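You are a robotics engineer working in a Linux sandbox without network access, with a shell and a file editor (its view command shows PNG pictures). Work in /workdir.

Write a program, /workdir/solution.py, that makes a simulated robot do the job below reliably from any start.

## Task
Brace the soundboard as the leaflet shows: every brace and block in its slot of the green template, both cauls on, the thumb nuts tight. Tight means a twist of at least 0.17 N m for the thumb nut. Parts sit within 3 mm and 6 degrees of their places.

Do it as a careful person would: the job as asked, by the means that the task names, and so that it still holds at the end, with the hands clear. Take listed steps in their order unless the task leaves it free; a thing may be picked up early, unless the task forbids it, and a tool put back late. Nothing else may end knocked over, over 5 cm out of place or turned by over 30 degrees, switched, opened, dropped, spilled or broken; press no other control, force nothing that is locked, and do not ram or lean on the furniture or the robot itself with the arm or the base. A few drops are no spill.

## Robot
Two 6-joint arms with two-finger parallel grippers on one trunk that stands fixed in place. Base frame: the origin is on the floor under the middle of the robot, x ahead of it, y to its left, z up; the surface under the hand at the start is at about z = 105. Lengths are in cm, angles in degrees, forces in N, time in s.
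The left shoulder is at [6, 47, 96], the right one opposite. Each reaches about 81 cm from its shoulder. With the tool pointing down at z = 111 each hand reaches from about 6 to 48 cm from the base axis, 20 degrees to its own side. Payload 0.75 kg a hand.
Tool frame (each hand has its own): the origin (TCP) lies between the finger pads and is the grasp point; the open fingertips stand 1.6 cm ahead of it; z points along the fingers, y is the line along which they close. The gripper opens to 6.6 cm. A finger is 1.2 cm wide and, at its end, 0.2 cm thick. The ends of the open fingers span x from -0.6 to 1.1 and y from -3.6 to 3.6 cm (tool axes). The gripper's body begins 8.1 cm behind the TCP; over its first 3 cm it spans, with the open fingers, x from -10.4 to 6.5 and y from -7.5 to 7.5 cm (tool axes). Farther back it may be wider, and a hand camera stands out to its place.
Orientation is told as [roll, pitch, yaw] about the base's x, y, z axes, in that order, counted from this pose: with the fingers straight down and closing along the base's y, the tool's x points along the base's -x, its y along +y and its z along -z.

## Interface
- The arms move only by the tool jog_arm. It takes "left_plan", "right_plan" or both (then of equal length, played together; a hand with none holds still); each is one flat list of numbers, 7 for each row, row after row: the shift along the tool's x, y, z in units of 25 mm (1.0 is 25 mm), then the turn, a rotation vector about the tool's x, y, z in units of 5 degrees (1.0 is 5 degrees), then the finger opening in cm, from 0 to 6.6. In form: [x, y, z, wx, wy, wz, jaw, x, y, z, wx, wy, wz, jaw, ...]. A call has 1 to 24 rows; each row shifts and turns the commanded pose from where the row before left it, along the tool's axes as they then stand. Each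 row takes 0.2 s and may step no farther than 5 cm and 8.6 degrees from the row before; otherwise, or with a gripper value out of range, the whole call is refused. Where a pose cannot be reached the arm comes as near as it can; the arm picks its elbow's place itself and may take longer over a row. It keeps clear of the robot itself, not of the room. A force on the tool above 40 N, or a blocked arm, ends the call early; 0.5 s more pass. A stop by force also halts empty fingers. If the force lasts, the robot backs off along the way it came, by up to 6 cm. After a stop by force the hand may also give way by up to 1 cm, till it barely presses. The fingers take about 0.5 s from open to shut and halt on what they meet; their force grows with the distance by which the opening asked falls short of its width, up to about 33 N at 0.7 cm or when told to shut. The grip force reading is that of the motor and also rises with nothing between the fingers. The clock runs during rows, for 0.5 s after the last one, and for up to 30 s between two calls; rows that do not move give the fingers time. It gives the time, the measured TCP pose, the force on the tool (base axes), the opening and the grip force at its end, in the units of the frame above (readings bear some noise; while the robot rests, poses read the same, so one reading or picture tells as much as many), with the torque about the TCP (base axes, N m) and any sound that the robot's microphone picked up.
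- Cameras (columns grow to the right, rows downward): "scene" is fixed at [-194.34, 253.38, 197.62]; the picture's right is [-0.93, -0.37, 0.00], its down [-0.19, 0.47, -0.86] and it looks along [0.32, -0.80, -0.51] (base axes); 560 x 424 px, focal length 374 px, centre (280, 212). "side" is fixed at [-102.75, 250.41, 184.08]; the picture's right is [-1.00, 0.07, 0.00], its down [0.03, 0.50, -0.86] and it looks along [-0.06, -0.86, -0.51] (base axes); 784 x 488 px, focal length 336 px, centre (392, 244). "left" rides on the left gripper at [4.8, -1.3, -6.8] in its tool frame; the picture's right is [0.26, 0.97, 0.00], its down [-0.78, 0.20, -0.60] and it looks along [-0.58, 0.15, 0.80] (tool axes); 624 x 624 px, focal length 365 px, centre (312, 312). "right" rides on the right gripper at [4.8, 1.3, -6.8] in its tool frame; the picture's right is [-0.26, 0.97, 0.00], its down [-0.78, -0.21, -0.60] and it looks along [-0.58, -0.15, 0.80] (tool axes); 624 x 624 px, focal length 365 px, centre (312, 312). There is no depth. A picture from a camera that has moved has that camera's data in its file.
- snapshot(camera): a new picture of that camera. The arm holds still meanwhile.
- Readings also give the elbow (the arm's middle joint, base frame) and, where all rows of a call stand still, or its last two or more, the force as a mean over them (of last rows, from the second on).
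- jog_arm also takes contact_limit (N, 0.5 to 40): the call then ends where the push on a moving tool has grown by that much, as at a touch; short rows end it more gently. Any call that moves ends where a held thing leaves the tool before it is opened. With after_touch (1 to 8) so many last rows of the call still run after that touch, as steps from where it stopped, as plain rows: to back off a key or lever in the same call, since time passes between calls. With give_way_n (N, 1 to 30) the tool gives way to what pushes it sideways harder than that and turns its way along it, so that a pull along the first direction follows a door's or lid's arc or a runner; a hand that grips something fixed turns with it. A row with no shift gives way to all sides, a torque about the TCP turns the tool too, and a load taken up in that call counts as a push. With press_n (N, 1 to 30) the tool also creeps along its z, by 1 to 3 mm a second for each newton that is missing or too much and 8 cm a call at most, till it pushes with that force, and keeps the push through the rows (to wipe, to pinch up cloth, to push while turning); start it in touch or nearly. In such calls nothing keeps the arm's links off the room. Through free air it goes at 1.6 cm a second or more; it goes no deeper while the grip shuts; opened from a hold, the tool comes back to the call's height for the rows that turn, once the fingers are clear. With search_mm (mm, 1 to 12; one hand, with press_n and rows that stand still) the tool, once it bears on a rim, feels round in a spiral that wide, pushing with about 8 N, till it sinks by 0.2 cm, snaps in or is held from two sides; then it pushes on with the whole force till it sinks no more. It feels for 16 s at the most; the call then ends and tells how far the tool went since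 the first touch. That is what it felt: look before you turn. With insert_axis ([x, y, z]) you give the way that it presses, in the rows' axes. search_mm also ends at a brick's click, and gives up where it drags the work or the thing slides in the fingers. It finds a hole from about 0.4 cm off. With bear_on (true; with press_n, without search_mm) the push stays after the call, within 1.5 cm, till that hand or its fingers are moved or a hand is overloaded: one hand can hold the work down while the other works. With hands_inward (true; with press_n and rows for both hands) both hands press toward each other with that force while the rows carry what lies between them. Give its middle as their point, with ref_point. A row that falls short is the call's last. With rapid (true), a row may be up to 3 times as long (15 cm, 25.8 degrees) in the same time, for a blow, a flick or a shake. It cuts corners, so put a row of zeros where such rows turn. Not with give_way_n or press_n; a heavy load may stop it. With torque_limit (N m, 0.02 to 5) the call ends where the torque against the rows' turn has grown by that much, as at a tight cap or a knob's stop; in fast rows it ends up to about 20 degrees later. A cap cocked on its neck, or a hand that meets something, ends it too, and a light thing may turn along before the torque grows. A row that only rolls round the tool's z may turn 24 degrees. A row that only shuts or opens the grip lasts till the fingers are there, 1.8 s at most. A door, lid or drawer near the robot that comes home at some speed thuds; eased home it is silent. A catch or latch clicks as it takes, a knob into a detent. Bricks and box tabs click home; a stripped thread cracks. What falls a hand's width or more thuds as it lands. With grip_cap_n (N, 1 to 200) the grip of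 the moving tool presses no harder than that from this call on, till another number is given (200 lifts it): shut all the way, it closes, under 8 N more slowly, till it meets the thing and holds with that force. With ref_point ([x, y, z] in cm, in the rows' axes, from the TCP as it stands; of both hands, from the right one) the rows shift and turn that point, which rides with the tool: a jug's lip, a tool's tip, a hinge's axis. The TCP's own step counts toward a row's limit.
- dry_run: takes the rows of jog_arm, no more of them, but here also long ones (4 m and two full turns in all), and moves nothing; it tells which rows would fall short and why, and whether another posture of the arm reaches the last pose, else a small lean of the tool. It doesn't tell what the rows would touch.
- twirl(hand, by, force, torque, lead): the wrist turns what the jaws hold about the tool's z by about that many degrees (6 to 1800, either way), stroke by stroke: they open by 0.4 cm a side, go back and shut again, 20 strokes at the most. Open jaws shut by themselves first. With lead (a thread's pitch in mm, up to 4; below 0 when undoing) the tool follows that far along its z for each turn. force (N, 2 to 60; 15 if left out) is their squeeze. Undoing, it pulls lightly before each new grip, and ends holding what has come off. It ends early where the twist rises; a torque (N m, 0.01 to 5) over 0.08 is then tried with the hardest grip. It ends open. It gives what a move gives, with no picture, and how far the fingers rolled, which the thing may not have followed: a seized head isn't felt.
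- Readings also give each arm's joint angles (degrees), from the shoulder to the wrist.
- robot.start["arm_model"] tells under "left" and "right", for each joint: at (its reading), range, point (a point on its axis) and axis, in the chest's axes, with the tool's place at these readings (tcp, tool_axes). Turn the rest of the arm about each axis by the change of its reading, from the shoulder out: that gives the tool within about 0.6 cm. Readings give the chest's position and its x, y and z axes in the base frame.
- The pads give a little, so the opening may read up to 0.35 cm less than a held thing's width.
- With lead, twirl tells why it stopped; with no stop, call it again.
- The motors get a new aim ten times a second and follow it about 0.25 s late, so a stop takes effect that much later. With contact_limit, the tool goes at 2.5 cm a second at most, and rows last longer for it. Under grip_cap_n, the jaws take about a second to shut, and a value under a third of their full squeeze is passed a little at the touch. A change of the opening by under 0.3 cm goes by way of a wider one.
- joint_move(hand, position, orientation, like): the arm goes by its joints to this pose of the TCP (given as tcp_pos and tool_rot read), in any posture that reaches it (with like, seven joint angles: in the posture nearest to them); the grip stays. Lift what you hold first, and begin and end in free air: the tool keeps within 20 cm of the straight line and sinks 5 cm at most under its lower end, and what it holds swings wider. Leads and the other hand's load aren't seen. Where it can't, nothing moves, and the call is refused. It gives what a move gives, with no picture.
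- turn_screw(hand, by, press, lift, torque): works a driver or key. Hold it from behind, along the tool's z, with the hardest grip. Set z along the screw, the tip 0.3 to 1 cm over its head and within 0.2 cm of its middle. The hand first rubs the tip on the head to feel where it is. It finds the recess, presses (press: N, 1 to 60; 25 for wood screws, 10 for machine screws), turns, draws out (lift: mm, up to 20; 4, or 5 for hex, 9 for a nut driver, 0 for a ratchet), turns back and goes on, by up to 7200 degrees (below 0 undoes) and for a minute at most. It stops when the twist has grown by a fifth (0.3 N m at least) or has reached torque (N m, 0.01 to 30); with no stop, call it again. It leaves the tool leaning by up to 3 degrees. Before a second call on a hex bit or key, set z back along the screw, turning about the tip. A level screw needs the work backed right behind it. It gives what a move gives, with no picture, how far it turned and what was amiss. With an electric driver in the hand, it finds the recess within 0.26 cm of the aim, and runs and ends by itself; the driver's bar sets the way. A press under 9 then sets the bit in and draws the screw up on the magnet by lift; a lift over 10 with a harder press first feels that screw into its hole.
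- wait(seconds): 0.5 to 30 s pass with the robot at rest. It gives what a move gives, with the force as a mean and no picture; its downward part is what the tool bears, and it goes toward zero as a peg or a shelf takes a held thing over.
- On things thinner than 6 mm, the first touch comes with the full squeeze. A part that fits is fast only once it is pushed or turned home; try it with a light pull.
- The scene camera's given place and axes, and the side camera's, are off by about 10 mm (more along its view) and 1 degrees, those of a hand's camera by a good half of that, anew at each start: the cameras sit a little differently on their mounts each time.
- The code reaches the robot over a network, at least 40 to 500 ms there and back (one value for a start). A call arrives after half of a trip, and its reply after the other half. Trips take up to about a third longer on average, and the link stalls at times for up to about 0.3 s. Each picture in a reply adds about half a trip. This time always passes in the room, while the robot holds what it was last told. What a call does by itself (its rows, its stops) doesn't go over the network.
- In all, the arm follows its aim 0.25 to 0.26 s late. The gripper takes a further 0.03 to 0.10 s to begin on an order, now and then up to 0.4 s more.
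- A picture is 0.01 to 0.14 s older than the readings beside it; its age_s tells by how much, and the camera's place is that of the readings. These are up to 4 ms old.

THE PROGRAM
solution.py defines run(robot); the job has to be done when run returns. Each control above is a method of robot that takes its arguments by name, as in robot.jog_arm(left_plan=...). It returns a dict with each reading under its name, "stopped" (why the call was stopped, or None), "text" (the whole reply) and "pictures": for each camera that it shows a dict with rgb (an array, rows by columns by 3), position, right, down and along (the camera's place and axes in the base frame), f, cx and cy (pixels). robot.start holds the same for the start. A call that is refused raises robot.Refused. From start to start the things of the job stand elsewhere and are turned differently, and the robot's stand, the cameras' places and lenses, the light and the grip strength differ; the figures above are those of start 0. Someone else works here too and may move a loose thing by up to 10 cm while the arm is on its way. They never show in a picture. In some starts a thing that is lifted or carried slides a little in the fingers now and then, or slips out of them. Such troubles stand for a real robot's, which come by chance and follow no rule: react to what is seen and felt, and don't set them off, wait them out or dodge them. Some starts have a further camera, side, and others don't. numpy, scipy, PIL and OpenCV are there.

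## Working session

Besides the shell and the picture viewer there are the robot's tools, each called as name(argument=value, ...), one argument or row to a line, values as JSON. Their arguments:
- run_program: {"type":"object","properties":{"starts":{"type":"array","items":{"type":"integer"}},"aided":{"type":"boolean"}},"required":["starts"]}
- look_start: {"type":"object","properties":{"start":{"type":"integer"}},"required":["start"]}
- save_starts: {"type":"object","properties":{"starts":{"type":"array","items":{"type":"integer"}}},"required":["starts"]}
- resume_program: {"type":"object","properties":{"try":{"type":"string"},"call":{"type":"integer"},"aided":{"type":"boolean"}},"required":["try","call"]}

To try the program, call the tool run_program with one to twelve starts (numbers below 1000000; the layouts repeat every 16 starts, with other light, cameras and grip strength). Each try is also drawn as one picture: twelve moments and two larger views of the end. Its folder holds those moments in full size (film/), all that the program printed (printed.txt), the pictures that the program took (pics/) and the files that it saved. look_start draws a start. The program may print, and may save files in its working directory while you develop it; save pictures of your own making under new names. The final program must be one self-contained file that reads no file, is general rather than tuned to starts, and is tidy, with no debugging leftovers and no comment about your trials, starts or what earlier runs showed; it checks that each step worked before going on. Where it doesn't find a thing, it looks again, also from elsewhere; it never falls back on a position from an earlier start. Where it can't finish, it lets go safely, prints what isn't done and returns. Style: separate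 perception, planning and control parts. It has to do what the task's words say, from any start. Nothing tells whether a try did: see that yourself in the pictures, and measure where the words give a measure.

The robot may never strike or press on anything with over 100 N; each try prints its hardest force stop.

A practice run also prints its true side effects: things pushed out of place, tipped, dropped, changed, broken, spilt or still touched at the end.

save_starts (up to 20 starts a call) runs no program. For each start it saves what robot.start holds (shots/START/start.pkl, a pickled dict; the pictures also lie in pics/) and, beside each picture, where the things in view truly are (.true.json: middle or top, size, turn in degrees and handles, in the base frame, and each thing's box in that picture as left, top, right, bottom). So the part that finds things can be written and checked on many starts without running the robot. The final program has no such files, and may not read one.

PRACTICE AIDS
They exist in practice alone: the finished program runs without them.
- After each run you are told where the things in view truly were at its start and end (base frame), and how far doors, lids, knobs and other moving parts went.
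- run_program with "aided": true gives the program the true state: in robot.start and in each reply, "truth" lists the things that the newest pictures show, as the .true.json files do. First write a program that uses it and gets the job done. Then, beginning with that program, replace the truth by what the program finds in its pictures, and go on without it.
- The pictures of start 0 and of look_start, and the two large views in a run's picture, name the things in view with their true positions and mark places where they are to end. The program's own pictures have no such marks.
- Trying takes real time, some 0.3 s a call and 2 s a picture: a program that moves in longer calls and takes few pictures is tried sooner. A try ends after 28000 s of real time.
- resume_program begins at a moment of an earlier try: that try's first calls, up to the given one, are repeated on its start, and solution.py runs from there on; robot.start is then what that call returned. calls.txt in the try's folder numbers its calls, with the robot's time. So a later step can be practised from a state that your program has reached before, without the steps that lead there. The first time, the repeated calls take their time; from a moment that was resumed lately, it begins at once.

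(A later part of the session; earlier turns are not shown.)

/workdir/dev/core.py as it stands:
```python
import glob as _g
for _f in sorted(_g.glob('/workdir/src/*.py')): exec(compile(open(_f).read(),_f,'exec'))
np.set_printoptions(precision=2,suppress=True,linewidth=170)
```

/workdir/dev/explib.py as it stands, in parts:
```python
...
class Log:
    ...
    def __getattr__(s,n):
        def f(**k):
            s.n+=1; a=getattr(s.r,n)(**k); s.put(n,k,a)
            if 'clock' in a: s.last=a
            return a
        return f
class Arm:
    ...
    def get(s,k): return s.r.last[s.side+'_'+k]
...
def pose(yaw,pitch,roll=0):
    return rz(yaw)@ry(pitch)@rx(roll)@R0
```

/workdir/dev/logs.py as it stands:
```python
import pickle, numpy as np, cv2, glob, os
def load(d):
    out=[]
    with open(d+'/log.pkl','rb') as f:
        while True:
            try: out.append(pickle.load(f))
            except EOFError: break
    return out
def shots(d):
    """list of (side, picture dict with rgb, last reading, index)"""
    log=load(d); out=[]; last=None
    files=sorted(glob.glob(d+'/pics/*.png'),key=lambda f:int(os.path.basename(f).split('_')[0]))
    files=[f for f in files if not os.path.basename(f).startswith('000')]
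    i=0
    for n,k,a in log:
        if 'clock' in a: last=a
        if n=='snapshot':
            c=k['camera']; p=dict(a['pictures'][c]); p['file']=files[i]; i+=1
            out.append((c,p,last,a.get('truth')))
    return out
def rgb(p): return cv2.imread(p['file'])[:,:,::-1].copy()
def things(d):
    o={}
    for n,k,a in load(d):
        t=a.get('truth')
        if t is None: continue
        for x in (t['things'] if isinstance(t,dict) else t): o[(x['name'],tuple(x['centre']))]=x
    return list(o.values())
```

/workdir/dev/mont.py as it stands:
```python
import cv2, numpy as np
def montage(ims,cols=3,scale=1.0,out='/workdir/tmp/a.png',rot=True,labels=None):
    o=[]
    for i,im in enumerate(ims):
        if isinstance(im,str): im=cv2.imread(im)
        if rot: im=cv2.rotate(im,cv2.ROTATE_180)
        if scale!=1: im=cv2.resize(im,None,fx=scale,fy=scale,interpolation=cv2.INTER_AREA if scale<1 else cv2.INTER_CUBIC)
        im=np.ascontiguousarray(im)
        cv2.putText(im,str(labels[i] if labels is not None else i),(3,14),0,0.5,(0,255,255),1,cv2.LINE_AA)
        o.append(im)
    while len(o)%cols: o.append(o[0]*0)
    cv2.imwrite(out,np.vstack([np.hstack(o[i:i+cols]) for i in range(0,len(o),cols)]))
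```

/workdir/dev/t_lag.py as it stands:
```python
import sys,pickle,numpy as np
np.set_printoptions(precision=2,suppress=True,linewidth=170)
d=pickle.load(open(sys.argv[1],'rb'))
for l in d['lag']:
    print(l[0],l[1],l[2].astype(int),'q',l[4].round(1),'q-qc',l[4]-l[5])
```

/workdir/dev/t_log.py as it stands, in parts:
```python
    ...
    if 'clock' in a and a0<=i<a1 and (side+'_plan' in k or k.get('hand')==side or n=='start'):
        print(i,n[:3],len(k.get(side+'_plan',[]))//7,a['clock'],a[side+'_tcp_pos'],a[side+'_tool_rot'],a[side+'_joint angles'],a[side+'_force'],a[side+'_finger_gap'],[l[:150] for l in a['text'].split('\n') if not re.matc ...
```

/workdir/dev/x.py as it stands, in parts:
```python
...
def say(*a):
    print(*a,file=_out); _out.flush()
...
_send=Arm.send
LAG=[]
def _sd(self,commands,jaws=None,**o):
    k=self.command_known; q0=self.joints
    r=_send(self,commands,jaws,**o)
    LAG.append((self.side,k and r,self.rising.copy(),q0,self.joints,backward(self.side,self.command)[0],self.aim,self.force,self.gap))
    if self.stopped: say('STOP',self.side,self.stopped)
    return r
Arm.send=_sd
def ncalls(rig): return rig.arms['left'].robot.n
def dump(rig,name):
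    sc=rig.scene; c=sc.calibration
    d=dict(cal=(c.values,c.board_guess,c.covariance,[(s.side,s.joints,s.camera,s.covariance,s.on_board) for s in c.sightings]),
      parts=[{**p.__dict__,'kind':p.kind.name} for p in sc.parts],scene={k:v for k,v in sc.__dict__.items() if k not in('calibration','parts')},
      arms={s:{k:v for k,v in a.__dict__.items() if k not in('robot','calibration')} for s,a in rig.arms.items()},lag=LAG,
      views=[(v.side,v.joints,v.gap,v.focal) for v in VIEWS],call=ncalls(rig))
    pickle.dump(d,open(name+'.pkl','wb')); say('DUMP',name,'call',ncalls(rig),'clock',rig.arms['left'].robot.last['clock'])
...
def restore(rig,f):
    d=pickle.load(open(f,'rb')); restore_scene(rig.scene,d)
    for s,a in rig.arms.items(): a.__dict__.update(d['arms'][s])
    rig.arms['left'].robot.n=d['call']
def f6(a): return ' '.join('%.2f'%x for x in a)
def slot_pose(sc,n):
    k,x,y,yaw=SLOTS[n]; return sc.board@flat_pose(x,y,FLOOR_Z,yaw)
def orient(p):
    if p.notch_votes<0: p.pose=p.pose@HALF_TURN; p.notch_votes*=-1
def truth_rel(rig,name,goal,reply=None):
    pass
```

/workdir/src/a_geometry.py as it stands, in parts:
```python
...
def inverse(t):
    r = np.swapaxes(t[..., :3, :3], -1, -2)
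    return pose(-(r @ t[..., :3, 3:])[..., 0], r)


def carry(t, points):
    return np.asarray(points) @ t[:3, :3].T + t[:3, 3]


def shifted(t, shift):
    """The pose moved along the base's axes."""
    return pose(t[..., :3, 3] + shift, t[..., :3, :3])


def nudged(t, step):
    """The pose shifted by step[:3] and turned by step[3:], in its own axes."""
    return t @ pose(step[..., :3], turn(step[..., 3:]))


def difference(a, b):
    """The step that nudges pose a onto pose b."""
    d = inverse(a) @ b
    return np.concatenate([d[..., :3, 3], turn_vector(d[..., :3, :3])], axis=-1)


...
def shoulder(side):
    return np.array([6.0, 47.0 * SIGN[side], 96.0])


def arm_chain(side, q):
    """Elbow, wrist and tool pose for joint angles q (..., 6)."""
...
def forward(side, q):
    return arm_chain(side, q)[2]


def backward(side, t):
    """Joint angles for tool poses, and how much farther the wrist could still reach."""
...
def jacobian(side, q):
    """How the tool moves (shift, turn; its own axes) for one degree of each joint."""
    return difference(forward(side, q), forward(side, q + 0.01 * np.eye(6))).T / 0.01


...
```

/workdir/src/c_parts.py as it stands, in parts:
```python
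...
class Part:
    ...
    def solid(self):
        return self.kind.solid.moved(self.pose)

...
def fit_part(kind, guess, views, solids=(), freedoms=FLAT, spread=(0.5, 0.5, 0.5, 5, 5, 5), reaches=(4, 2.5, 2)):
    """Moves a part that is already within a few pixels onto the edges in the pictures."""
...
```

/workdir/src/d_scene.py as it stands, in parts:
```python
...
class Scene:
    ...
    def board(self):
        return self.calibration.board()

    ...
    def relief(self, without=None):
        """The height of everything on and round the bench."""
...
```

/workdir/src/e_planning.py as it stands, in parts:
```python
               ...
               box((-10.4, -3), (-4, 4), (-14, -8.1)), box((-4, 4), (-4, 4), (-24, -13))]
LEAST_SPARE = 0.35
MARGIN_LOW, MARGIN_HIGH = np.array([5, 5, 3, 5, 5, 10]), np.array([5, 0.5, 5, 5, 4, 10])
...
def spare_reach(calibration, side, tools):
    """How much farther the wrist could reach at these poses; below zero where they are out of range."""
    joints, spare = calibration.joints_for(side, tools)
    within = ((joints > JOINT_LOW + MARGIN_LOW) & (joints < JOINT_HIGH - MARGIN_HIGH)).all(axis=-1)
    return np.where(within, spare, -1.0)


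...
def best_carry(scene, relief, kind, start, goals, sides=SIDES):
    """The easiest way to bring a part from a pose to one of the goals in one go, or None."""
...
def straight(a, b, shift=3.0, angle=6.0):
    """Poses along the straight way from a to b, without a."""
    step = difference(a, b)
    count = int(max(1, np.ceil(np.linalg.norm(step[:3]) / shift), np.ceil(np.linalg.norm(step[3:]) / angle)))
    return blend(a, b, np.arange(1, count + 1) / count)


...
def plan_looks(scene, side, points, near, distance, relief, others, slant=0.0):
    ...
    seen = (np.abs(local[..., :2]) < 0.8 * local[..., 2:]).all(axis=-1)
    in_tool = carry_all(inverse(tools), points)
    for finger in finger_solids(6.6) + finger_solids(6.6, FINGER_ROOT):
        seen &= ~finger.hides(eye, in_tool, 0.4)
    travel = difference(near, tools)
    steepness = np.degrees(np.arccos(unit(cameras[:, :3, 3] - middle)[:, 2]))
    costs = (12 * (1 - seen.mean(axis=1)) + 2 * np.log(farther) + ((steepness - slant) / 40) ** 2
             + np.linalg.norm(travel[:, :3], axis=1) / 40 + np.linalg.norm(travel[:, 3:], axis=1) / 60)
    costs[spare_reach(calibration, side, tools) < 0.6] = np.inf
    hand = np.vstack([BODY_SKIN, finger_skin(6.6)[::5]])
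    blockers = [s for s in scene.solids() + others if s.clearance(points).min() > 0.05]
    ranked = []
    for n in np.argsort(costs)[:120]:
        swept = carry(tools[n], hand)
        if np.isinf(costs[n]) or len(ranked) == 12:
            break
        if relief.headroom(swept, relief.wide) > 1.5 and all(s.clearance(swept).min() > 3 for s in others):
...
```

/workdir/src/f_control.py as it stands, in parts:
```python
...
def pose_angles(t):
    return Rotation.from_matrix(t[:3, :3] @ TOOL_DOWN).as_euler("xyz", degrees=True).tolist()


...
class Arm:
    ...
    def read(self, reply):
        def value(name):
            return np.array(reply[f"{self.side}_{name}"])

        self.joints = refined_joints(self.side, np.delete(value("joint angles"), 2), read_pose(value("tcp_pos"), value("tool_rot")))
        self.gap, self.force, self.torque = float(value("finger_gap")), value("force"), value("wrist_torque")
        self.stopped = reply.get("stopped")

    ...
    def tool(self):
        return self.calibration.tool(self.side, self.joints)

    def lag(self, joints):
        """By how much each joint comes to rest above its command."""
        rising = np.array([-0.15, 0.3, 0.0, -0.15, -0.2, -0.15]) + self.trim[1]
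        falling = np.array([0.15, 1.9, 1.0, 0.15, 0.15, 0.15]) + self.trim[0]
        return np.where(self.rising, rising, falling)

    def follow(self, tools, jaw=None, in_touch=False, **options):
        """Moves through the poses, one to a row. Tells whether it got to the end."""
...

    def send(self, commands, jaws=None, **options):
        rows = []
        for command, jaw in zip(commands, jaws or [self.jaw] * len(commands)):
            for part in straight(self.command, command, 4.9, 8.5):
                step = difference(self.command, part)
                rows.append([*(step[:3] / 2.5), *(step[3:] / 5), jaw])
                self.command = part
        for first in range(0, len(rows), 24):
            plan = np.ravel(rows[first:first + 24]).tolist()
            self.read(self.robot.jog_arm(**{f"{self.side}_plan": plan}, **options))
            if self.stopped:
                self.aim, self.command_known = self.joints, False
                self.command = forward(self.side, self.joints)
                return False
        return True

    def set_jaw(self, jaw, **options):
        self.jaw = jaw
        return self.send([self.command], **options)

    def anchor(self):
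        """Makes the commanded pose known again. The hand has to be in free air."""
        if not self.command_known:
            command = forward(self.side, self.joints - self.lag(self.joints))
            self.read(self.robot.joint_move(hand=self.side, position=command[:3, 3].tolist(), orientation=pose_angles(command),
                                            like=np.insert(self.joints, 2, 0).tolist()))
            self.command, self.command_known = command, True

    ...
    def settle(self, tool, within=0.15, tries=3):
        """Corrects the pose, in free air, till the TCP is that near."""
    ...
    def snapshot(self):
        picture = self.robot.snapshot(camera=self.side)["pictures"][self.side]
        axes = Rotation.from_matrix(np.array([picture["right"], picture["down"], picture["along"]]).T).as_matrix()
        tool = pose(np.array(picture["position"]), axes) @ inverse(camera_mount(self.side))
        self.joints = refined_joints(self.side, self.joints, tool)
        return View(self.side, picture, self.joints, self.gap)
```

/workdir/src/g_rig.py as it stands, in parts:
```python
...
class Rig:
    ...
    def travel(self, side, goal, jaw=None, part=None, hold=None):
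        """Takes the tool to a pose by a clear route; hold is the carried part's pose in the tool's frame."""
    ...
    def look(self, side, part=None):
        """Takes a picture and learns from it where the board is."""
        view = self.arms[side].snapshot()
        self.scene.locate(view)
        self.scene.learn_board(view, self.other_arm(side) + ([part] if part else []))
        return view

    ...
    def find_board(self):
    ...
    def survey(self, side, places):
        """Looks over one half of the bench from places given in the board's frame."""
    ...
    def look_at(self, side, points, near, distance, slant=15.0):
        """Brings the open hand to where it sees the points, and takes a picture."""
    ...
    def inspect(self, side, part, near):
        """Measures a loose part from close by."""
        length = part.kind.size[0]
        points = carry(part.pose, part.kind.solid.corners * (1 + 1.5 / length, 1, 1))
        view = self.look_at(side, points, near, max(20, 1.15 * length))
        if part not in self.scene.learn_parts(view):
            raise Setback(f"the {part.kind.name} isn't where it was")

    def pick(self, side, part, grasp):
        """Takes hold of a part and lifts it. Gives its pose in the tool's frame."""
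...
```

View /workdir/tmp/a.png

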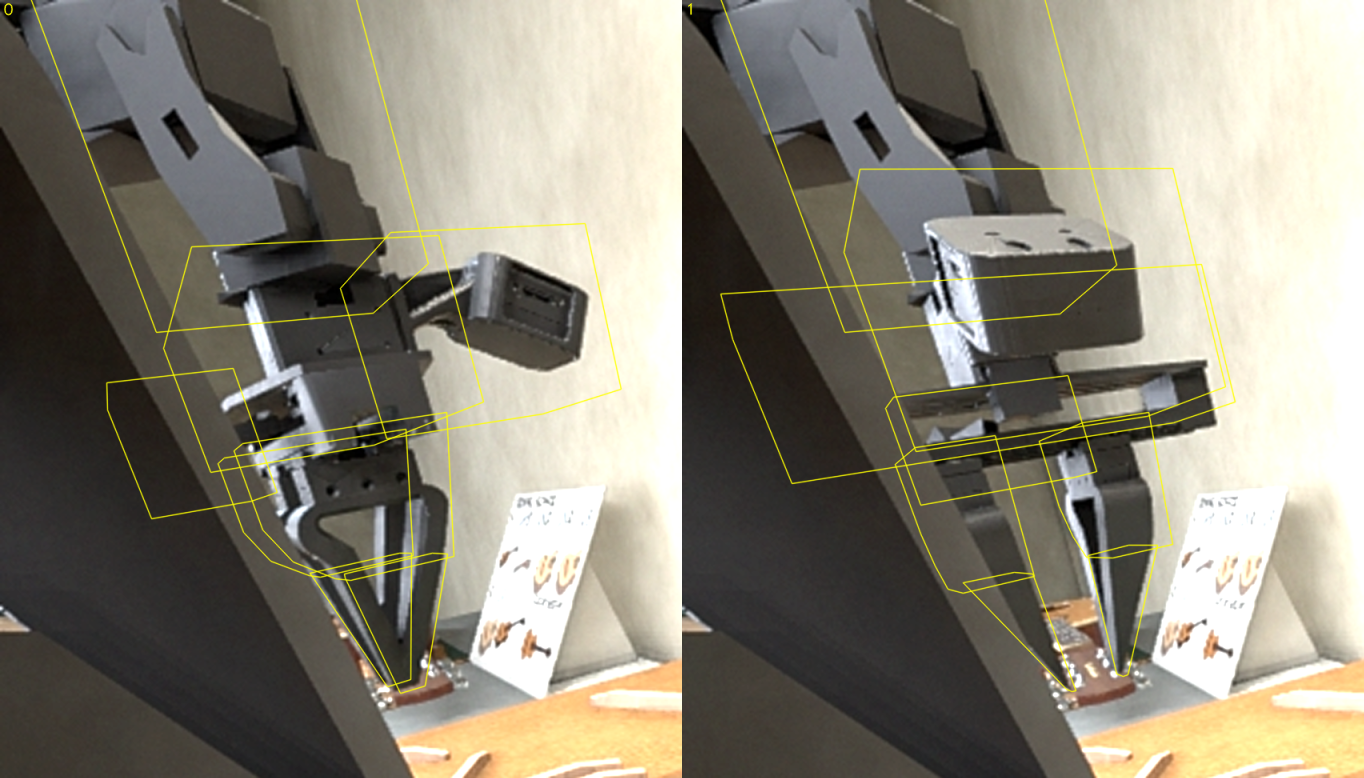

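```bash
cd /workdir/dev; python - <<'E'
from logs import *
l=load('../runs/010_start0')
for n,k,a in l[-3:]:
    print(n,type(a.get('truth')))
t=[a['truth'] for n,k,a in l if n=='snapshot'][-1]
print(str(t)[:1500])
E
cat ../runs/010_start0/printed.txt | head -30; grep -n "def run" -A32 ../runs/009_start0/solution.py
```

```text
jog_arm <class 'list'>
jog_arm <class 'list'>
jog_arm <class 'list'>
[{'name': 'lower cross brace', 'centre': [47.8, 35.2, 80.8], 'size': [27.5, 0.9, 1.6], 'yaw': -3.0, 'tilt': 0, 'foot_top_z': [80.0, 81.6]}, {'name': 'upper cross brace', 'centre': [48.3, 38.6, 80.8], 'size': [25.5, 0.9, 1.6], 'yaw': -1.0, 'tilt': 0, 'foot_top_z': [80.0, 81.6]}, {'name': 'long tone bar', 'centre': [45.5, 61.2, 80.6], 'size': [15.0, 0.8, 1.3], 'yaw': -46.0, 'tilt': 0, 'foot_top_z': [80.0, 81.3]}, {'name': 'short tone bar', 'centre': [50.5, 47.2, 80.6], 'size': [12.0, 0.8, 1.3], 'yaw': -120.0, 'tilt': 0, 'foot_top_z': [80.0, 81.3]}, {'name': 'shoulder bar', 'centre': [70.7, 51.8, 80.8], 'size': [18.5, 0.9, 1.6], 'yaw': -65.0, 'tilt': 0, 'foot_top_z': [80.0, 81.6]}, {'name': 'finger brace', 'centre': [33.4, 32.3, 80.6], 'size': [6.2, 0.8, 1.3], 'yaw': 0.0, 'tilt': 0, 'foot_top_z': [80.0, 81.3]}, {'name': 'short brace', 'centre': [37.1, 55.8, 80.6], 'size': [4.2, 0.8, 1.3], 'yaw': -110.0, 'tilt': 0, 'foot_top_z': [80.0, 81.3]}, {'name': 'finger brace', 'centre': [41.9, 46.2, 80.6], 'size': [6.2, 0.8, 1.3], 'yaw': -20.0, 'tilt': 0, 'foot_top_z': [80.0, 81.3]}, {'name': 'short brace', 'centre': [51.3, 31.6, 80.6], 'size': [4.2, 0.8, 1.3], 'yaw': -9.0, 'tilt': 0, 'foot_top_z': [80.0, 81.3]}, {'name': 'neck block', 'centre': [56.5, -46.7, 83.0], 'size': [3.0, 5.5, 6.0], 'yaw': -179.0, 'tilt': 0, 'foot_top_z': [80.0, 86.0]}, {'name': 'tail block', 'centre': [40.1, -46.1,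 83.2], 'size': [1.8, 5.0, 6.5], 'yaw': -122.0, 'tilt': 0, 'foot_top_z': [80.0, 86.5]}, {'name': 'wa
Traceback (most recent call last):
  File "solution.py", line 14, in run
    hold=rig.pick(c.side,p,c.grasp); say('hold',f6(difference(inverse(c.grasp.tool),hold)))
  File "/workdir/src/g_rig.py", line 133, in pick
    raise Setback(f"the fingers missed the {part.kind.name}")
<run_path>.Setback: the fingers missed the lower cross brace
3:def run(robot):
4-    r=Log(robot); rig=Rig(r); sc=rig.scene
5-    rig.find_board(); say('board',f6(sc.board[:2,3]))
6-    rig.survey('right',[(-17,28,112,0,-10),(-17,40,112,0,-10),(-2,46,110,0,0)])
7-    rig.survey('left',[(-17,27,112,0,-10),(-17,39,112,0,-10),(-17,51,112,0,-10),(-2,44,110,0,0)])
8-    for p in sc.parts: say(p.kind.name,f6(p.pose[:2,3]),round(yaw_of(p.pose)),round(p.distance),round(p.notch_votes,1))
9-    dump(rig,'survey')
10-    print(len(sc.parts),[k.name for k in KINDS if sum(p.kind is k for p in sc.parts)!=k.count])
```

```bash
cd /workdir; python - <<'E'
import re
p='src/f_control.py'; s=open(p).read()
a=s.index('    def send(self'); b=s.index('    def set_jaw')
s=s[:a]+'''    def send(self, commands, **options):
        """Plays the commanded poses, in as many calls as it takes."""
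        commands = list(commands)
        while commands:
            rows = []
            while commands and len(rows) < 24:
                steps = straight(self.command, commands[0], 4.9, 8.5)
                step = difference(self.command, steps[0])
                rows.append([*(step[:3] / 2.5), *(step[3:] / 5), self.jaw])
                self.command = steps[0]
                commands = commands[len(steps) == 1:]
            reply = self.robot.jog_arm(**{f"{self.side}_plan": np.ravel(rows).tolist()}, **options)
            self.read(reply)
            if self.stopped or "out of reach" in reply["text"] or "press_n" in options:
                self.aim, self.command, self.command_known = self.joints, forward(self.side, self.joints), False
            if self.stopped:
                return False
        return True

'''+s[b:]
s=s.replace('''        if not self.command_known:
            command =''','''        astray = np.abs(self.joints - self.lag(self.joints) - backward(self.side, self.command)[0]) > (1, 2.2, 1.8, 1, 1, 1)
        if astray.any() or not self.command_known:
            command =''')
open(p,'w').write(s)
p='src/e_planning.py'; s=open(p).read()
s=s.replace('LEAST_SPARE = 0.35','LEAST_SPARE = 0.8').replace('costs[spare_reach(calibration, side, tools) < 0.6]','costs[spare_reach(calibration, side, tools) < LEAST_SPARE + 0.3]')
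open(p,'w').write(s)
p='dev/x.py'; s=open(p).read()
s=s.replace("def _sd(self,commands,jaws=None,**o):","def _sd(self,commands,**o):").replace("r=_send(self,commands,jaws,**o)","r=_send(self,commands,**o)")
s=s.replace("    if self.stopped: say('STOP',self.side,self.stopped)","    if self.stopped: say('STOP',self.side,self.stopped)\n    elif k and not self.command_known: say('SHORT',self.side,[l[:200] for l in self.robot.last['text'].split('\\n') if 'reach' in l or 'touch' in l or 'press' in l or 'sank' in l])")
s=s[:s.index('def truth_rel')]+'''def truth(rig,part):
    t=[x for x in rig.arms['left'].robot.truth if x['name']==part.kind.name]
    t=min(t,key=lambda x:np.linalg.norm(np.array(x['centre'])-part.centre),default=None)
    return t and (t['centre'],t['yaw'],t['tilt'],t['foot_top_z'])
def clock(rig): return rig.arms['left'].robot.last['clock']
'''
open(p,'w').write(s)
p='dev/explib.py'; s=open(p).read()
s=s.replace("            if 'clock' in a: s.last=a","            if 'clock' in a: s.last=a\n            if n=='snapshot': s.truth=a.get('truth') or []")
open(p,'w').write(s)
E
cat > solution.py <<'E'
import sys; sys.path.insert(0,'/workdir/dev')
exec(open('/workdir/dev/core.py').read()); exec(open('/workdir/dev/x.py').read())
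def run(robot):
    r=Log(robot); rig=Rig(r); sc=rig.scene
    rig.find_board(); say('board',f6(sc.board[:2,3]))
    rig.survey('right',[(-17,28,112,0,-10),(-17,40,112,0,-10),(-2,46,110,0,0)])
    rig.survey('left',[(-17,27,112,0,-10),(-17,39,112,0,-10),(-17,51,112,0,-10),(-2,44,110,0,0)])
    dump(rig,'survey')
    print(len(sc.parts),[k.name for k in KINDS if sum(p.kind is k for p in sc.parts)!=k.count])
    L,R=rig.arms['left'],rig.arms['right']
    p=[p for p in sc.parts if p.kind is LOWER_CROSS][0]; orient(p); goal=slot_pose(sc,0)
    c=best_carry(sc,sc.relief(p),p.kind,p.pose,[goal]); say(c.side,c.cost,f6(c.grasp.tool[:3,3]),f6(pose_angles(c.grasp.tool)))
    rig.inspect(c.side,p,p.pose@c.grasp.tool); orient(p); say(f6(p.pose[:3,3]),p.notch_votes)
    hold=rig.pick(c.side,p,c.grasp); say('hold',f6(difference(inverse(c.grasp.tool),hold)))
    goal=slot_pose(sc,0); T=shifted(goal,UP*2.0)@inverse(hold)
    rig.travel(c.side,T,None,p,hold); L.settle(T); p.pose=L.tool@hold
    v=rig.look(c.side,p.solid); p.pose=L.tool@hold
    pts=carry(p.pose,p.kind.solid.corners)
    w=rig.look_at('right',pts,R.tool,30,45)
    rig.scene.hold=hold
    for vs in ([v],[w],[v,w]):
        f=fit_part(p.kind,p.pose,vs,[s for s in v.fingers],range(6)); say(f and (f6(difference(p.pose,f.pose)),f6(f.errors),f.agreement))
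    say(truth(rig,p),f6(p.centre))
    dump(rig,'hover')
E
```

```text
(no output)
```

run_program(
  starts=[0],
  aided=true,
)

```text
start 0: the program ran to its end; ended at 75 s after 49 calls; force stops 0; side effects: br x under is still touched; picture: runs/011_start0/film.png
truly, at the start (base frame, cm): lower cross brace middle [47.8, 35.2, 80.8], turned -3.0 degrees; upper cross brace middle [48.3, 38.6, 80.8], turned -1.0 degrees; long tone bar middle [45.5, 61.2, 80.6], turned -46.0 degrees; short tone bar middle [50.5, 47.2, 80.6], turned -120.0 degrees; shoulder bar middle [70.7, 51.8, 80.8], turned -65.0 degrees; finger brace middle [33.4, 32.3, 80.6], turned 0.0 degrees; short brace middle [37.1, 55.8, 80.6], turned -110.0 degrees; finger brace middle [41.9, 46.2, 80.6], turned -20.0 degrees; short brace middle [51.3, 31.6, 80.6], turned -9.0 degrees; neck block middle [56.5, -46.7, 83.0], turned -179.0 degrees; tail block middle [40.1, -46.1, 83.2], turned -122.0 degrees; walnut caul middle [51.1, -19.4, 80.7], turned 4.0 degrees; walnut caul middle [47.9, -28.0, 80.7], turned 1.0 degrees; thumb nut middle [49.3, -41.4, 80.7], turned -39.0 degrees; bracing board middle [50.0, 7.0, 83.3], turned -90.0 degrees
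truly, at the end (base frame, cm): lower cross brace middle [47.9, 7.8, 85.3], turned -45.0 degrees; upper cross brace middle [48.3, 38.6, 80.8], turned -1.0 degrees; short tone bar middle [50.5, 47.2, 80.6], turned -120.0 degrees; shoulder bar middle [70.7, 51.8, 80.8], turned -65.0 degrees; finger brace middle [33.4, 32.3, 80.6], turned 0.0 degrees; finger brace middle [41.9, 46.2, 80.6], turned -20.0 degrees; neck block middle [56.5, -46.7, 83.0], turned -179.0 degrees; tail block middle [40.1, -46.1, 83.2], turned -122.0 degrees; walnut caul middle [51.1, -19.4, 80.7], turned 4.0 degrees; walnut caul middle [47.9, -28.0, 80.7], turned 1.0 degrees; bracing board middle [50.0, 7.0, 83.3], turned -90.0 degrees; leaflet middle [77.9, 7.0, 93.3], turned -90.0 degrees
18 ['tail block']
```

```bash
cd /workdir/dev; cat ../runs/011_start0/notes.txt; python t_lag.py ../runs/011_start0/hover.pkl; ls ../runs/011_start0/pics | grep png | tail -4; python -c "
from mont import *
import glob
f=sorted(glob.glob('../runs/011_start0/pics/*.png'))
montage(f[-2:],2)"
```

```text
board 49.46 7.23
DUMP survey call 38 clock 58.0
left 0.28714431019227693 0.17 0.00 2.21 0.00 -5.00 0.00
47.35 35.04 80.00 2.0
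pick miss -0.00 -0.06 0.02 -0.09 0.20 -0.06
gap 0.77 [ 3.6 -0.3  5.1] 0.06 -0.03 0.12 -0.00 0.10 -0.07
hold 0.05 0.00 0.13 0.00 -0.10 0.00
('0.00 -0.00 -0.19 0.06 0.31 0.09', '0.50 0.05 0.19 0.91 3.05 0.62', np.float64(1.0))
('0.02 0.11 0.04 2.60 -0.58 -0.22', '0.17 0.09 0.11 0.88 1.53 1.16', np.float64(0.9473684210526315))
('0.11 0.06 0.11 3.10 0.25 0.42', '0.05 0.03 0.02 0.82 0.40 0.30', np.float64(0.9041095890410958))
([47.9, 7.8, 85.3], -45.0, 0, [84.4, 86.2]) 47.28 7.60 85.18
DUMP hover call 49 clock 75.1
left False [0 1 0 0 1 0] q [ 33.7   5.8  67.8  -0.1 106.   33.5] q-qc [ 0.05 -0.38  0.48 -0.05 -0.19 -0.01]
right False [0 1 0 0 1 0] q [-31.2   2.8  71.8  -0.3 105.8 -31.2] q-qc [ 0.14 -0.42  0.63  0.09 -0.2   0.02]
right True [1 0 1 1 1 1] q [ 14.2 -14.9  94.1   2.8 109.5  14.8] q-qc [-0.19  0.55  0.38 -0.01 -0.19 -0.31]
left True [1 1 0 1 1 0] q [ 44.8  31.1  33.    3.2 122.   16.3] q-qc [-0.09  0.38  0.86 -0.05 -0.11  0.04]
left True [1 1 0 0 1 0] q [ 45.7  30.8  32.2  -1.6 108.1  -4.2] q-qc [-0.11  0.56  0.27 -0.02  0.05 -0.  ]
left True [0 0 1 1 0 0] q [ 38.1  11.5  93.8  12.8  55.7 -41.4] q-qc [-0.07  1.67 -0.25  0.01  0.71 -0.22]
left True [0 1 0 0 1 1] q [35.3 22.  74.9  5.9 85.9 51.2] q-qc [ 0.08  0.38  0.8  -0.02  0.   -0.25]
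left True [0 0 0 1 1 0] q [ 32.2  -0.2  78.2   5.8 104.7  50.1] q-qc [ 0.18  1.62  0.51 -0.22  0.2  -0.09]
left True [0 0 1 0 1 0] q [ 14.2 -15.1  94.2   1.1 106.1  16.8] q-qc [ 0.05  0.8   0.15  0.14 -0.06 -0.1 ]
right True [1 1 0 1 1 1] q [ 44.7  30.9  33.3   3.3 121.8  16.4] q-qc [-0.18  0.16  1.15  0.04 -0.33 -0.12]
right True [1 1 0 0 1 0] q [ 44.8  31.4  31.9   1.6 110.   -4.2] q-qc [-0.23  1.   -0.1   0.1   0.26  0.04]
right True [1 1 1 1 0 0] q [ 50.1  33.4  60.7  10.   66.4 -25.7] q-qc [-0.14  0.5   0.17 -0.37  0.15  0.09]
right True [0 1 0 1 1 1] q [ 46.4  46.5  33.   10.6 103.3  64.7] q-qc [ 0.16  0.28  1.13 -0.09 -0.35 -0.05]
right True [1 0 1 1 1 1] q [ 46.5  19.1  52.5  11.1 110.8  66.5] q-qc [-0.17  1.53  0.33 -0.08 -0.45  0.02]
right True [0 0 1 0 0 0] q [ 40.7   8.9  67.    8.2 109.6  44.1] q-qc [ 0.18  1.52  0.06 -0.05  0.16  0.18]
right True [0 0 1 0 0 0] q [ 25.1  -4.8  83.9   5.8 107.7  27.6] q-qc [ 0.28  1.41 -0.18  0.06  0.17  0.37]
right True [0 1 0 0 0 0] q [ 10.8  14.   63.5   1.5 100.7  12.1] q-qc [-0.02  0.21  0.91  0.2   0.17  0.07]
left True [1 1 0 1 0 1] q [ 23.6  -6.9  86.5   2.5 105.7  26.1] q-qc [-0.15  0.35  0.65 -0.24  0.18 -0.17]
left True [0 0 1 0 1 0] q [  1.6 -12.8  92.1  -1.3 106.2   3.3] q-qc [ 0.09  0.86  0.23  0.18 -0.17  0.24]
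left True [0 1 0 0 0 0] q [-20.5  -7.7  87.4  -5.5 105.6 -20. ] q-qc [ 0.18  0.31  0.67 -0.01  0.13  0.2 ]
left True [1 1 0 1 0 1] q [-5.2 11.3 67.3 -1.5 97.6 -4.1] q-qc [ 0.22  0.43  0.7  -0.09  0.14 -0.08]
left True [1 1 1 1 1 1] q [ 18.9  18.   72.3   4.  105.8  18.3] q-qc [ 0.04  0.49  0.07 -0.09 -0.03 -0.15]
left True [0 1 1 0 0 0] q [ 17.   20.2 103.7  -2.8  47.8  16.4] q-qc [ 0.01  0.43 -0.23  0.4   0.43 -0.19]
left True [1 1 1 0 0 1] q [ 17.3  23.6 105.2  -3.2  43.   17.1] q-qc [-0.05  0.45 -0.23  0.09  0.45  0.05]
left True [1 1 1 0 0 1] q [ 17.2  23.6 105.5  -3.1  42.6  17. ] q-qc [-0.1   0.44  0.07  0.17  0.04 -0.04]
left True [1 0 0 1 1 0] q [ 17.3  20.5 104.3  -2.8  46.6  16.7] q-qc [-0.11  1.64  0.96  0.14 -0.15 -0.  ]
left True [1 1 1 1 0 0] q [44.9 45.4 57.5 -1.4 69.4  0.9] q-qc [ 0.26  0.54  0.67 -0.17  0.21  0.18]
left True [0 0 0 1 0 0] q [44.4 45.4 56.6 -1.3 69.4  0.8] q-qc [ 0.07  2.04  0.73 -0.07  0.18  0.06]
right True [1 1 1 0 0 1] q [59.  25.7 62.  -6.3 62.1 16.8] q-qc [ 0.03  0.44  0.58  0.18 -0.13 -0.18]
046_left.png
049_left.png
057_left.png
060_right.png
```

View /workdir/tmp/a.png

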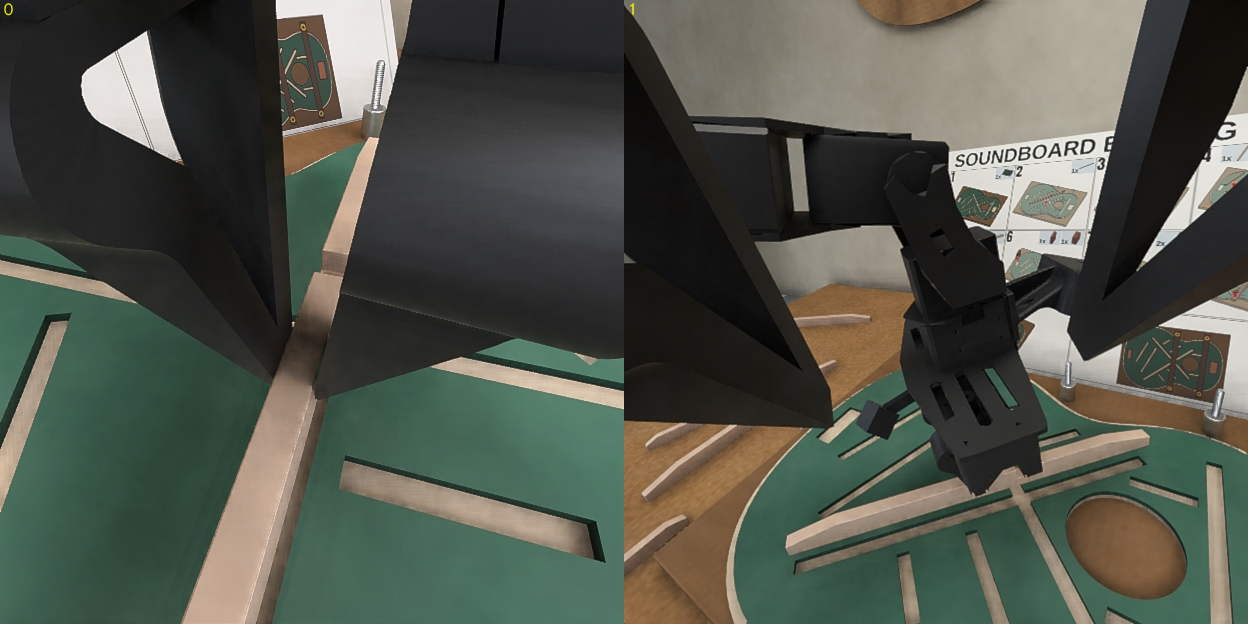

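```bash
cd /workdir/dev; cat > t_k.py <<'E'
from off import *
d=pickle.load(open('../runs/011_start0/hover.pkl','rb')); log=[(k,a) for n,k,a in load('../runs/011_start0') if n=='jog_arm']
X=[]
for l in d['lag']:
    side=l[0]
    a=[a for k,a in log if side+'_plan' in k and np.allclose(a[side+'_force'],l[7])][-1]
    if not l[1]: continue
    q=l[4]; T=forward(side,q); J=jacobian(side,q)
    F=T[:3,:3].T@a[side+'_force']; M=T[:3,:3].T@a[side+'_wrist_torque']
    tau=J[:3].T@F/100*180/np.pi+J[3:].T@M
    X.append((q-l[5],tau,q))
E_,TAU,Q=map(np.array,zip(*X))
for j in range(6):
    A=np.c_[E_[:,j],np.ones(len(Q))]
    if j in(1,2):
        ch=np.array([arm_chain('left',q)[1] for q in Q]); el=np.array([arm_chain('left',q)[0] for q in Q]); 
        r=np.hypot(*(ch-shoulder('left'))[:,:2].T); re=np.hypot(*(el-shoulder('left'))[:,:2].T)*np.sign(Q[:,1]+11.3)
        A=np.c_[A,r-re,re]
    c,res,*_=np.linalg.lstsq(A,TAU[:,j],rcond=None)
    print(j,'Nm/deg',np.round(c,3),'Nm/rad',round(c[0]*57.3),'rms',np.std(A@c-TAU[:,j]).round(3),'tau range',TAU[:,j].min().round(2),TAU[:,j].max().round(2))
print(TAU)
E
python t_k.py
```

```text
0 Nm/deg [ 0.61 -0.08] Nm/rad 35 rms 0.304 tau range -0.88 0.8
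1 Nm/deg [ 0.6  -6.94  0.22  0.02] Nm/rad 34 rms 1.095 tau range -2.25 2.51
2 Nm/deg [ 3.78 -4.36  0.09  0.03] Nm/rad 216 rms 1.174 tau range -2.73 3.39
3 Nm/deg [ 0.09 -0.01] Nm/rad 5 rms 0.109 tau range -0.28 0.2
4 Nm/deg [-0.82  0.09] Nm/rad -47 rms 1.377 tau range -2.42 2.74
5 Nm/deg [-0.02  0.01] Nm/rad -1 rms 0.027 tau range -0.04 0.05
[[ 0.04 -0.02 -1.55  0.02 -1.02  0.  ]
 [-0.03  1.38  2.21 -0.12  1.77  0.05]
 [-0.39 -1.55 -1.73 -0.11 -1.09 -0.03]
 [-0.88  0.23 -2.34 -0.17 -1.61 -0.03]
 [ 0.38  1.04  2.85  0.07  1.57  0.01]
 [ 0.04  1.52  0.84 -0.08 -0.52  0.05]
 [ 0.04  0.21 -1.8   0.15 -1.22  0.02]
 [-0.1   1.21  2.38 -0.1   2.    0.02]
 [-0.46 -1.21 -1.8  -0.13 -1.42  0.02]
 [-0.1  -1.69 -1.37 -0.   -0.37 -0.04]
 [ 0.8   1.68  3.06  0.04  2.74  0.01]
 [-0.28 -0.5  -2.73  0.07 -2.42  0.01]
 [-0.32  0.04 -2.36  0.09 -1.75 -0.02]
 [-0.28 -0.05 -2.14 -0.   -1.21  0.  ]
 [-0.2   0.75  2.44 -0.08  1.76  0.02]
 [-0.25  0.29  1.93 -0.28  0.88  0.03]
 [-0.07  0.16 -1.76  0.01 -1.04  0.01]
 [ 0.02  0.43  1.93  0.19  0.92  0.01]
 [-0.21  0.6   2.33 -0.11  1.72  0.  ]
 [ 0.23 -0.16  0.82 -0.01  0.6   0.02]
 [-0.04 -1.47 -1.71  0.04 -0.46  0.05]
 [ 0.1  -1.21 -1.18  0.1  -0.26  0.05]
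 [-0.32 -2.25 -2.24 -0.1  -0.38 -0.01]
 [ 0.45  1.98  1.08  0.09 -0.06 -0.04]
 [ 0.25  1.36  3.39  0.2   2.41  0.02]
 [-0.22  2.51  1.77 -0.04  0.42  0.04]
 [-0.11 -1.53 -1.74 -0.05 -0.76  0.03]]
```

```bash
cd /workdir; cat > solution.py <<'E'
import sys; sys.path.insert(0,'/workdir/dev')
exec(open('/workdir/dev/core.py').read()); exec(open('/workdir/dev/x.py').read())
def corner_pose(goal,kind,sx,sy,d,roll,pitch):
    c=np.array([sx*kind.size[0]/2,sy*kind.size[1]/2,0])
    return goal@pose(c+np.array(d)*(sx,sy,1),rot(1,sx*pitch)@rot(0,-sy*roll))@pose(-c)
def run(robot):
    r=Log(robot); rig=Rig(r); sc=rig.scene; restore(rig,'/workdir/runs/011_start0/hover.pkl')
    L=rig.arms['left']; hold=sc.hold; p=[p for p in sc.parts if p.kind is LOWER_CROSS][0]; k=p.kind; G=slot_pose(sc,0); ih=inverse(hold)
    def rep(n,P):
        now=L.tool@hold; c=np.array([sx*k.size[0]/2,sy*k.size[1]/2,0])
        say('  ',n,'miss',f6(difference(P,now)),'corner',f6((carry(inverse(G)@now,c)-c)*(sx,sy,1)),'F',f6(G[:3,:3].T@L.force),clock(rig))
    def go(n,Ps,touch=True):
        L.follow([P@ih for P in Ps],in_touch=touch); rep(n,Ps[-1])
    for sx,sy,err in ((1,1,(0,0,0,0,0,0)),(-1,-1,(0,0,0,0,0,0)),(1,-1,(.12,-.1,0,0,0,.3)),(-1,1,(.12,-.1,0,0,0,-.3))):
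        say('trial',sx,sy,err); g=nudged(G,np.array(err,float))
        C=lambda *a:corner_pose(g,k,sx,sy,*a)
        ro,pi=16,1.2
        P=C((-.3,-.25,.8),ro,pi); go('hover',list(straight(L.tool@hold,P,1,4)),False); L.settle(P@ih,.1,2); rep('settled',P)
        P1=C((-.3,-.25,.12),ro,pi); go('dip',list(straight(P,P1,.25)),False)
        P2=C((.35,-.25,.12),ro,pi); go('axial',list(straight(P1,P2,.25)))
        P3=C((.35,-.25,.1),ro,0); go('level',list(straight(P2,P3,.25,.4)))
        P4=C((.35,.55,.1),ro,0); go('lateral',list(straight(P3,P4,.25)))
        P5=C((.3,.55,.0),0,0); go('unroll',list(straight(P4,P5,.25,3)))
        P6=C((0,0,-.25),0,0); go('press',list(straight(P5,P6,.25,3)))
        rig.arms['right'].snapshot(); say('   truth',truth(rig,p))
        P7=C((0,0,1.2),0,0); go('up',list(straight(P6,P7,.5,3)))
E
```

```text
(no output)
```

resume_program(
  try="runs/011_start0",
  call=49,
  aided=true,
)

```text
start 0: the program ran to its end; ended at 119 s after 44 calls; force stops 0; side effects: br x under is still touched; picture: runs/012_start0/film.png
truly, at the start (base frame, cm): lower cross brace middle [47.8, 35.2, 80.8], turned -3.0 degrees; upper cross brace middle [48.3, 38.6, 80.8], turned -1.0 degrees; long tone bar middle [45.5, 61.2, 80.6], turned -46.0 degrees; short tone bar middle [50.5, 47.2, 80.6], turned -120.0 degrees; shoulder bar middle [70.7, 51.8, 80.8], turned -65.0 degrees; finger brace middle [33.4, 32.3, 80.6], turned 0.0 degrees; short brace middle [37.1, 55.8, 80.6], turned -110.0 degrees; finger brace middle [41.9, 46.2, 80.6], turned -20.0 degrees; short brace middle [51.3, 31.6, 80.6], turned -9.0 degrees; neck block middle [56.5, -46.7, 83.0], turned -179.0 degrees; tail block middle [40.1, -46.1, 83.2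], turned -122.0 degrees; walnut caul middle [51.1, -19.4, 80.7], turned 4.0 degrees; walnut caul middle [47.9, -28.0, 80.7], turned 1.0 degrees; thumb nut middle [49.3, -41.4, 80.7], turned -39.0 degrees; bracing board middle [50.0, 7.0, 83.3], turned -90.0 degrees
truly, at the end (base frame, cm): lower cross brace middle [47.6, 7.5, 84.6], turned -45.0 degrees; upper cross brace middle [48.3, 38.6, 80.8], turned -1.0 degrees; long tone bar middle [45.5, 61.2, 80.6], turned -46.0 degrees; short tone bar middle [50.5, 47.2, 80.6], turned -120.0 degrees; shoulder bar middle [70.7, 51.8, 80.8], turned -65.0 degrees; finger brace middle [33.4, 32.3, 80.6], turned 0.0 degrees; short brace middle [37.1, 55.8, 80.6], turned -110.0 degrees; finger brace middle [41.9, 46.2, 80.6], turned -20.0 degrees; short brace middle [51.3, 31.6, 80.6], turned -9.0 degrees; neck block middle [56.5, -46.7, 83.0], turned -179.0 degrees; tail block middle [40.1, -46.1, 83.2], turned -122.0 degrees; walnut caul middle [51.1, -19.4, 80.7], turned 4.0 degrees; walnut caul middle [47.9, -28.0, 80.7], turned 1.0 degrees; bracing board middle [50.0, 7.0, 83.3], turned -90.0 degrees; leaflet middle [77.9, 7.0, 93.3], turned -90.0 degrees
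```

```bash
cd /workdir; cat $(ls -d runs/* | tail -1)/notes.txt
```

```text
trial 1 1 (0, 0, 0, 0, 0, 0)
   hover miss 0.00 0.23 0.14 0.29 -0.15 -0.10 corner -0.30 -0.00 0.91 F -13.86 -1.30 -0.40 76.5
   settled miss 0.13 0.24 0.10 0.20 -0.10 0.10 corner -0.17 0.04 0.84 F 8.91 2.00 -1.80 78.1
   dip miss 0.23 0.05 0.31 -0.08 -0.60 0.36 corner -0.07 0.00 0.51 F 1.98 0.99 3.60 79.2
   axial miss -0.23 0.21 0.01 0.16 0.48 -0.08 corner 0.11 -0.10 -0.03 F -19.80 -1.17 2.50 80.4
   level miss -0.22 0.17 -0.10 0.09 0.86 -0.02 corner 0.13 -0.18 -0.24 F 9.40 2.49 1.30 81.5
   lateral miss -0.25 -0.60 -0.30 -0.53 0.78 -0.01 corner 0.10 -0.16 -0.21 F -17.11 -3.15 -0.50 82.9
   unroll miss -0.17 -0.55 -0.07 -0.52 0.63 -0.32 corner 0.14 -0.08 -0.23 F 5.94 -1.12 0.20 84.8
   press miss 0.15 -0.01 0.18 0.03 -0.06 -0.20 corner 0.15 -0.06 -0.06 F 12.02 0.17 0.90 85.9
   truth ([47.8, 7.8, 83.1], -45.0, 0, [82.3, 83.9])
   up miss -0.08 -0.01 -0.46 0.01 0.56 -0.15 corner -0.08 -0.05 0.61 F 0.21 0.21 -4.10 87.2
trial -1 -1 (0, 0, 0, 0, 0, 0)
   hover miss -0.02 -0.17 -0.34 -3.07 0.46 -0.24 corner -0.29 -0.20 0.57 F 1.41 0.71 0.70 88.8
SHORT left ['left hand out of reach, approached as far as the arm can: row 1 (row 1: the arm would meet the other arm; short by 0.7 cm and 1.0 degrees)']
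   settled miss -0.20 -0.20 -0.45 -2.66 0.70 -0.23 corner -0.11 -0.19 0.50 F 5.16 -0.20 -1.10 90.3
   dip miss -0.18 -0.01 0.21 -2.66 0.69 -0.23 corner -0.11 -0.19 0.51 F 5.09 -1.12 -0.70 91.0
   axial miss 0.47 -0.02 0.21 -2.66 0.69 -0.23 corner -0.11 -0.18 0.52 F 5.16 -0.34 -0.30 91.8
   level miss 0.46 0.07 0.53 -2.66 -0.47 0.07 corner -0.11 -0.18 0.53 F 4.31 0.08 -2.20 92.6
   lateral miss 0.46 0.84 0.32 -2.66 -0.48 0.07 corner -0.11 -0.18 0.54 F 5.09 -0.13 -1.60 93.3
   unroll miss 0.41 0.71 0.78 13.34 -0.48 0.00 corner -0.11 -0.19 0.56 F 4.95 0.15 -1.80 94.1
   press miss 0.45 -0.21 1.56 -0.10 -1.74 0.08 corner -0.46 0.23 0.90 F -10.89 -0.02 -1.30 95.5
   truth ([47.9, 7.4, 84.5], -45.0, 2, [83.3, 85.7])
   up miss 0.38 -0.19 1.38 -0.13 -1.37 -0.08 corner -0.39 0.17 2.26 F 1.06 -1.34 -3.40 96.8
trial 1 -1 (0.12, -0.1, 0, 0, 0, 0.3)
   hover miss 0.69 0.35 2.49 -3.62 -3.03 0.49 corner 0.57 0.20 4.03 F -3.32 0.49 1.80 98.4
   settled miss 0.70 0.35 2.47 -3.62 -3.03 0.49 corner 0.57 0.19 4.01 F -3.04 1.05 1.70 99.9
   dip miss 0.68 0.53 3.11 -3.62 -3.03 0.49 corner 0.57 0.20 4.00 F -2.48 0.07 1.50 100.7
   axial miss 0.03 0.52 3.09 -3.62 -3.03 0.49 corner 0.57 0.20 3.99 F -2.97 -0.15 0.90 101.4
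   level miss 0.10 0.60 3.37 -3.62 -1.86 0.20 corner 0.57 0.20 3.98 F -2.33 0.07 1.30 102.2
   lateral miss 0.12 1.39 3.13 -3.63 -1.87 0.20 corner 0.59 0.18 3.96 F -3.11 0.56 0.70 103.0
   unroll miss 0.17 0.45 3.60 12.37 -1.88 -0.06 corner 0.59 0.18 3.95 F -1.77 0.35 1.00 103.7
   press miss 0.64 -0.13 1.49 -0.06 -1.82 0.17 corner 0.76 0.11 1.68 F 9.69 -0.76 0.70 105.1
   truth ([48.1, 7.2, 84.4], -45.0, 2, [83.2, 85.7])
   up miss 0.31 -0.14 0.49 -0.01 -0.73 0.14 corner 0.43 0.13 1.87 F 4.17 -0.20 -3.90 106.4
trial -1 1 (0.12, -0.1, 0, 0, 0, -0.3)
   hover miss 0.46 -0.32 1.00 0.30 -1.33 -0.29 corner -0.87 -0.33 1.53 F -7.56 -1.36 0.10 107.9
   settled miss 0.10 0.07 0.29 0.71 -0.18 -0.31 corner -0.52 -0.07 1.01 F 1.70 0.14 2.70 109.5
   dip miss 0.34 -0.07 0.35 0.22 -0.70 -0.40 corner -0.76 -0.21 0.30 F 1.70 -0.28 3.40 110.6
   axial miss 0.32 -0.10 0.41 0.29 -0.34 -0.26 corner -0.09 -0.22 0.46 F 15.34 2.51 -2.10 111.7
   level miss 0.02 -0.30 0.12 0.65 -0.09 -0.16 corner 0.21 -0.50 0.27 F -12.44 -1.02 1.40 113.2
   lateral miss -0.01 0.05 0.18 0.57 -0.08 -0.38 corner 0.23 0.70 0.22 F -11.31 -1.72 0.20 114.7
   unroll miss 0.31 -0.34 0.47 0.45 -0.94 -0.12 corner -0.13 0.21 0.24 F 15.41 0.74 -1.90 116.4
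   press miss 0.05 0.12 0.52 0.86 -0.43 0.03 corner -0.17 0.09 0.18 F -15.20 -0.10 4.10 117.6
   truth ([47.8, 7.8, 83.5], -45.0, 1, [82.7, 84.3])
   up miss 0.08 -0.23 0.18 0.85 -0.02 -0.04 corner -0.20 -0.25 1.39 F -0.14 -0.28 -4.30 118.9
```

```bash
cd /workdir; cat > solution.py <<'E'
import sys; sys.path.insert(0,'/workdir/dev')
exec(open('/workdir/dev/core.py').read()); exec(open('/workdir/dev/x.py').read())
def run(robot):
    r=Log(robot); rig=Rig(r); sc=rig.scene; restore(rig,'/workdir/runs/011_start0/hover.pkl')
    L,R=rig.arms['left'],rig.arms['right']; hold=sc.hold; p=[p for p in sc.parts if p.kind is LOWER_CROSS][0]; k=p.kind; G=slot_pose(sc,0); ih=inverse(hold)
    R.follow(straight(R.tool,R.tool@pose((3,0,-10))))
    def rep(n):
        say('  ',n,f6(difference(G,L.tool@hold)),'F',f6(G[:3,:3].T@L.force),clock(rig))
    def text(): say('    ',[l[:250] for l in r.last['text'].split('\n') if not __import__('re').match(r'(left_|right_|clock|chest|stops so|(left|right) joints allow)',l)])
    for err,pn,mm in (((0,.15,0,0,0,0),3,4),((.2,-.15,0,0,0,.3),3,4),((-.2,0,0,0,0,-.3),6,4),((.1,.25,0,0,0,0),1,5)):
        say('trial',err,pn,mm); g=nudged(G,np.array(err,float)); L.trim*=0
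        P=shifted(g,UP*1.6); L.anchor(); L.follow(straight(L.tool,P@ih,1)); P1=shifted(g,UP*.6); L.follow(straight(P@ih,P1@ih,.3)); rep('hover')
        L.send([L.command]*2,press_n=pn,search_mm=mm,insert_axis=(L.tool[:3,:3].T@-UP).tolist()); rep('searched'); text()
        R.snapshot(); say('   truth',truth(rig,p))
        L.follow(straight(L.tool,shifted(L.tool,UP*1.8),.6)); rep('up')
E
```

```text
(no output)
```

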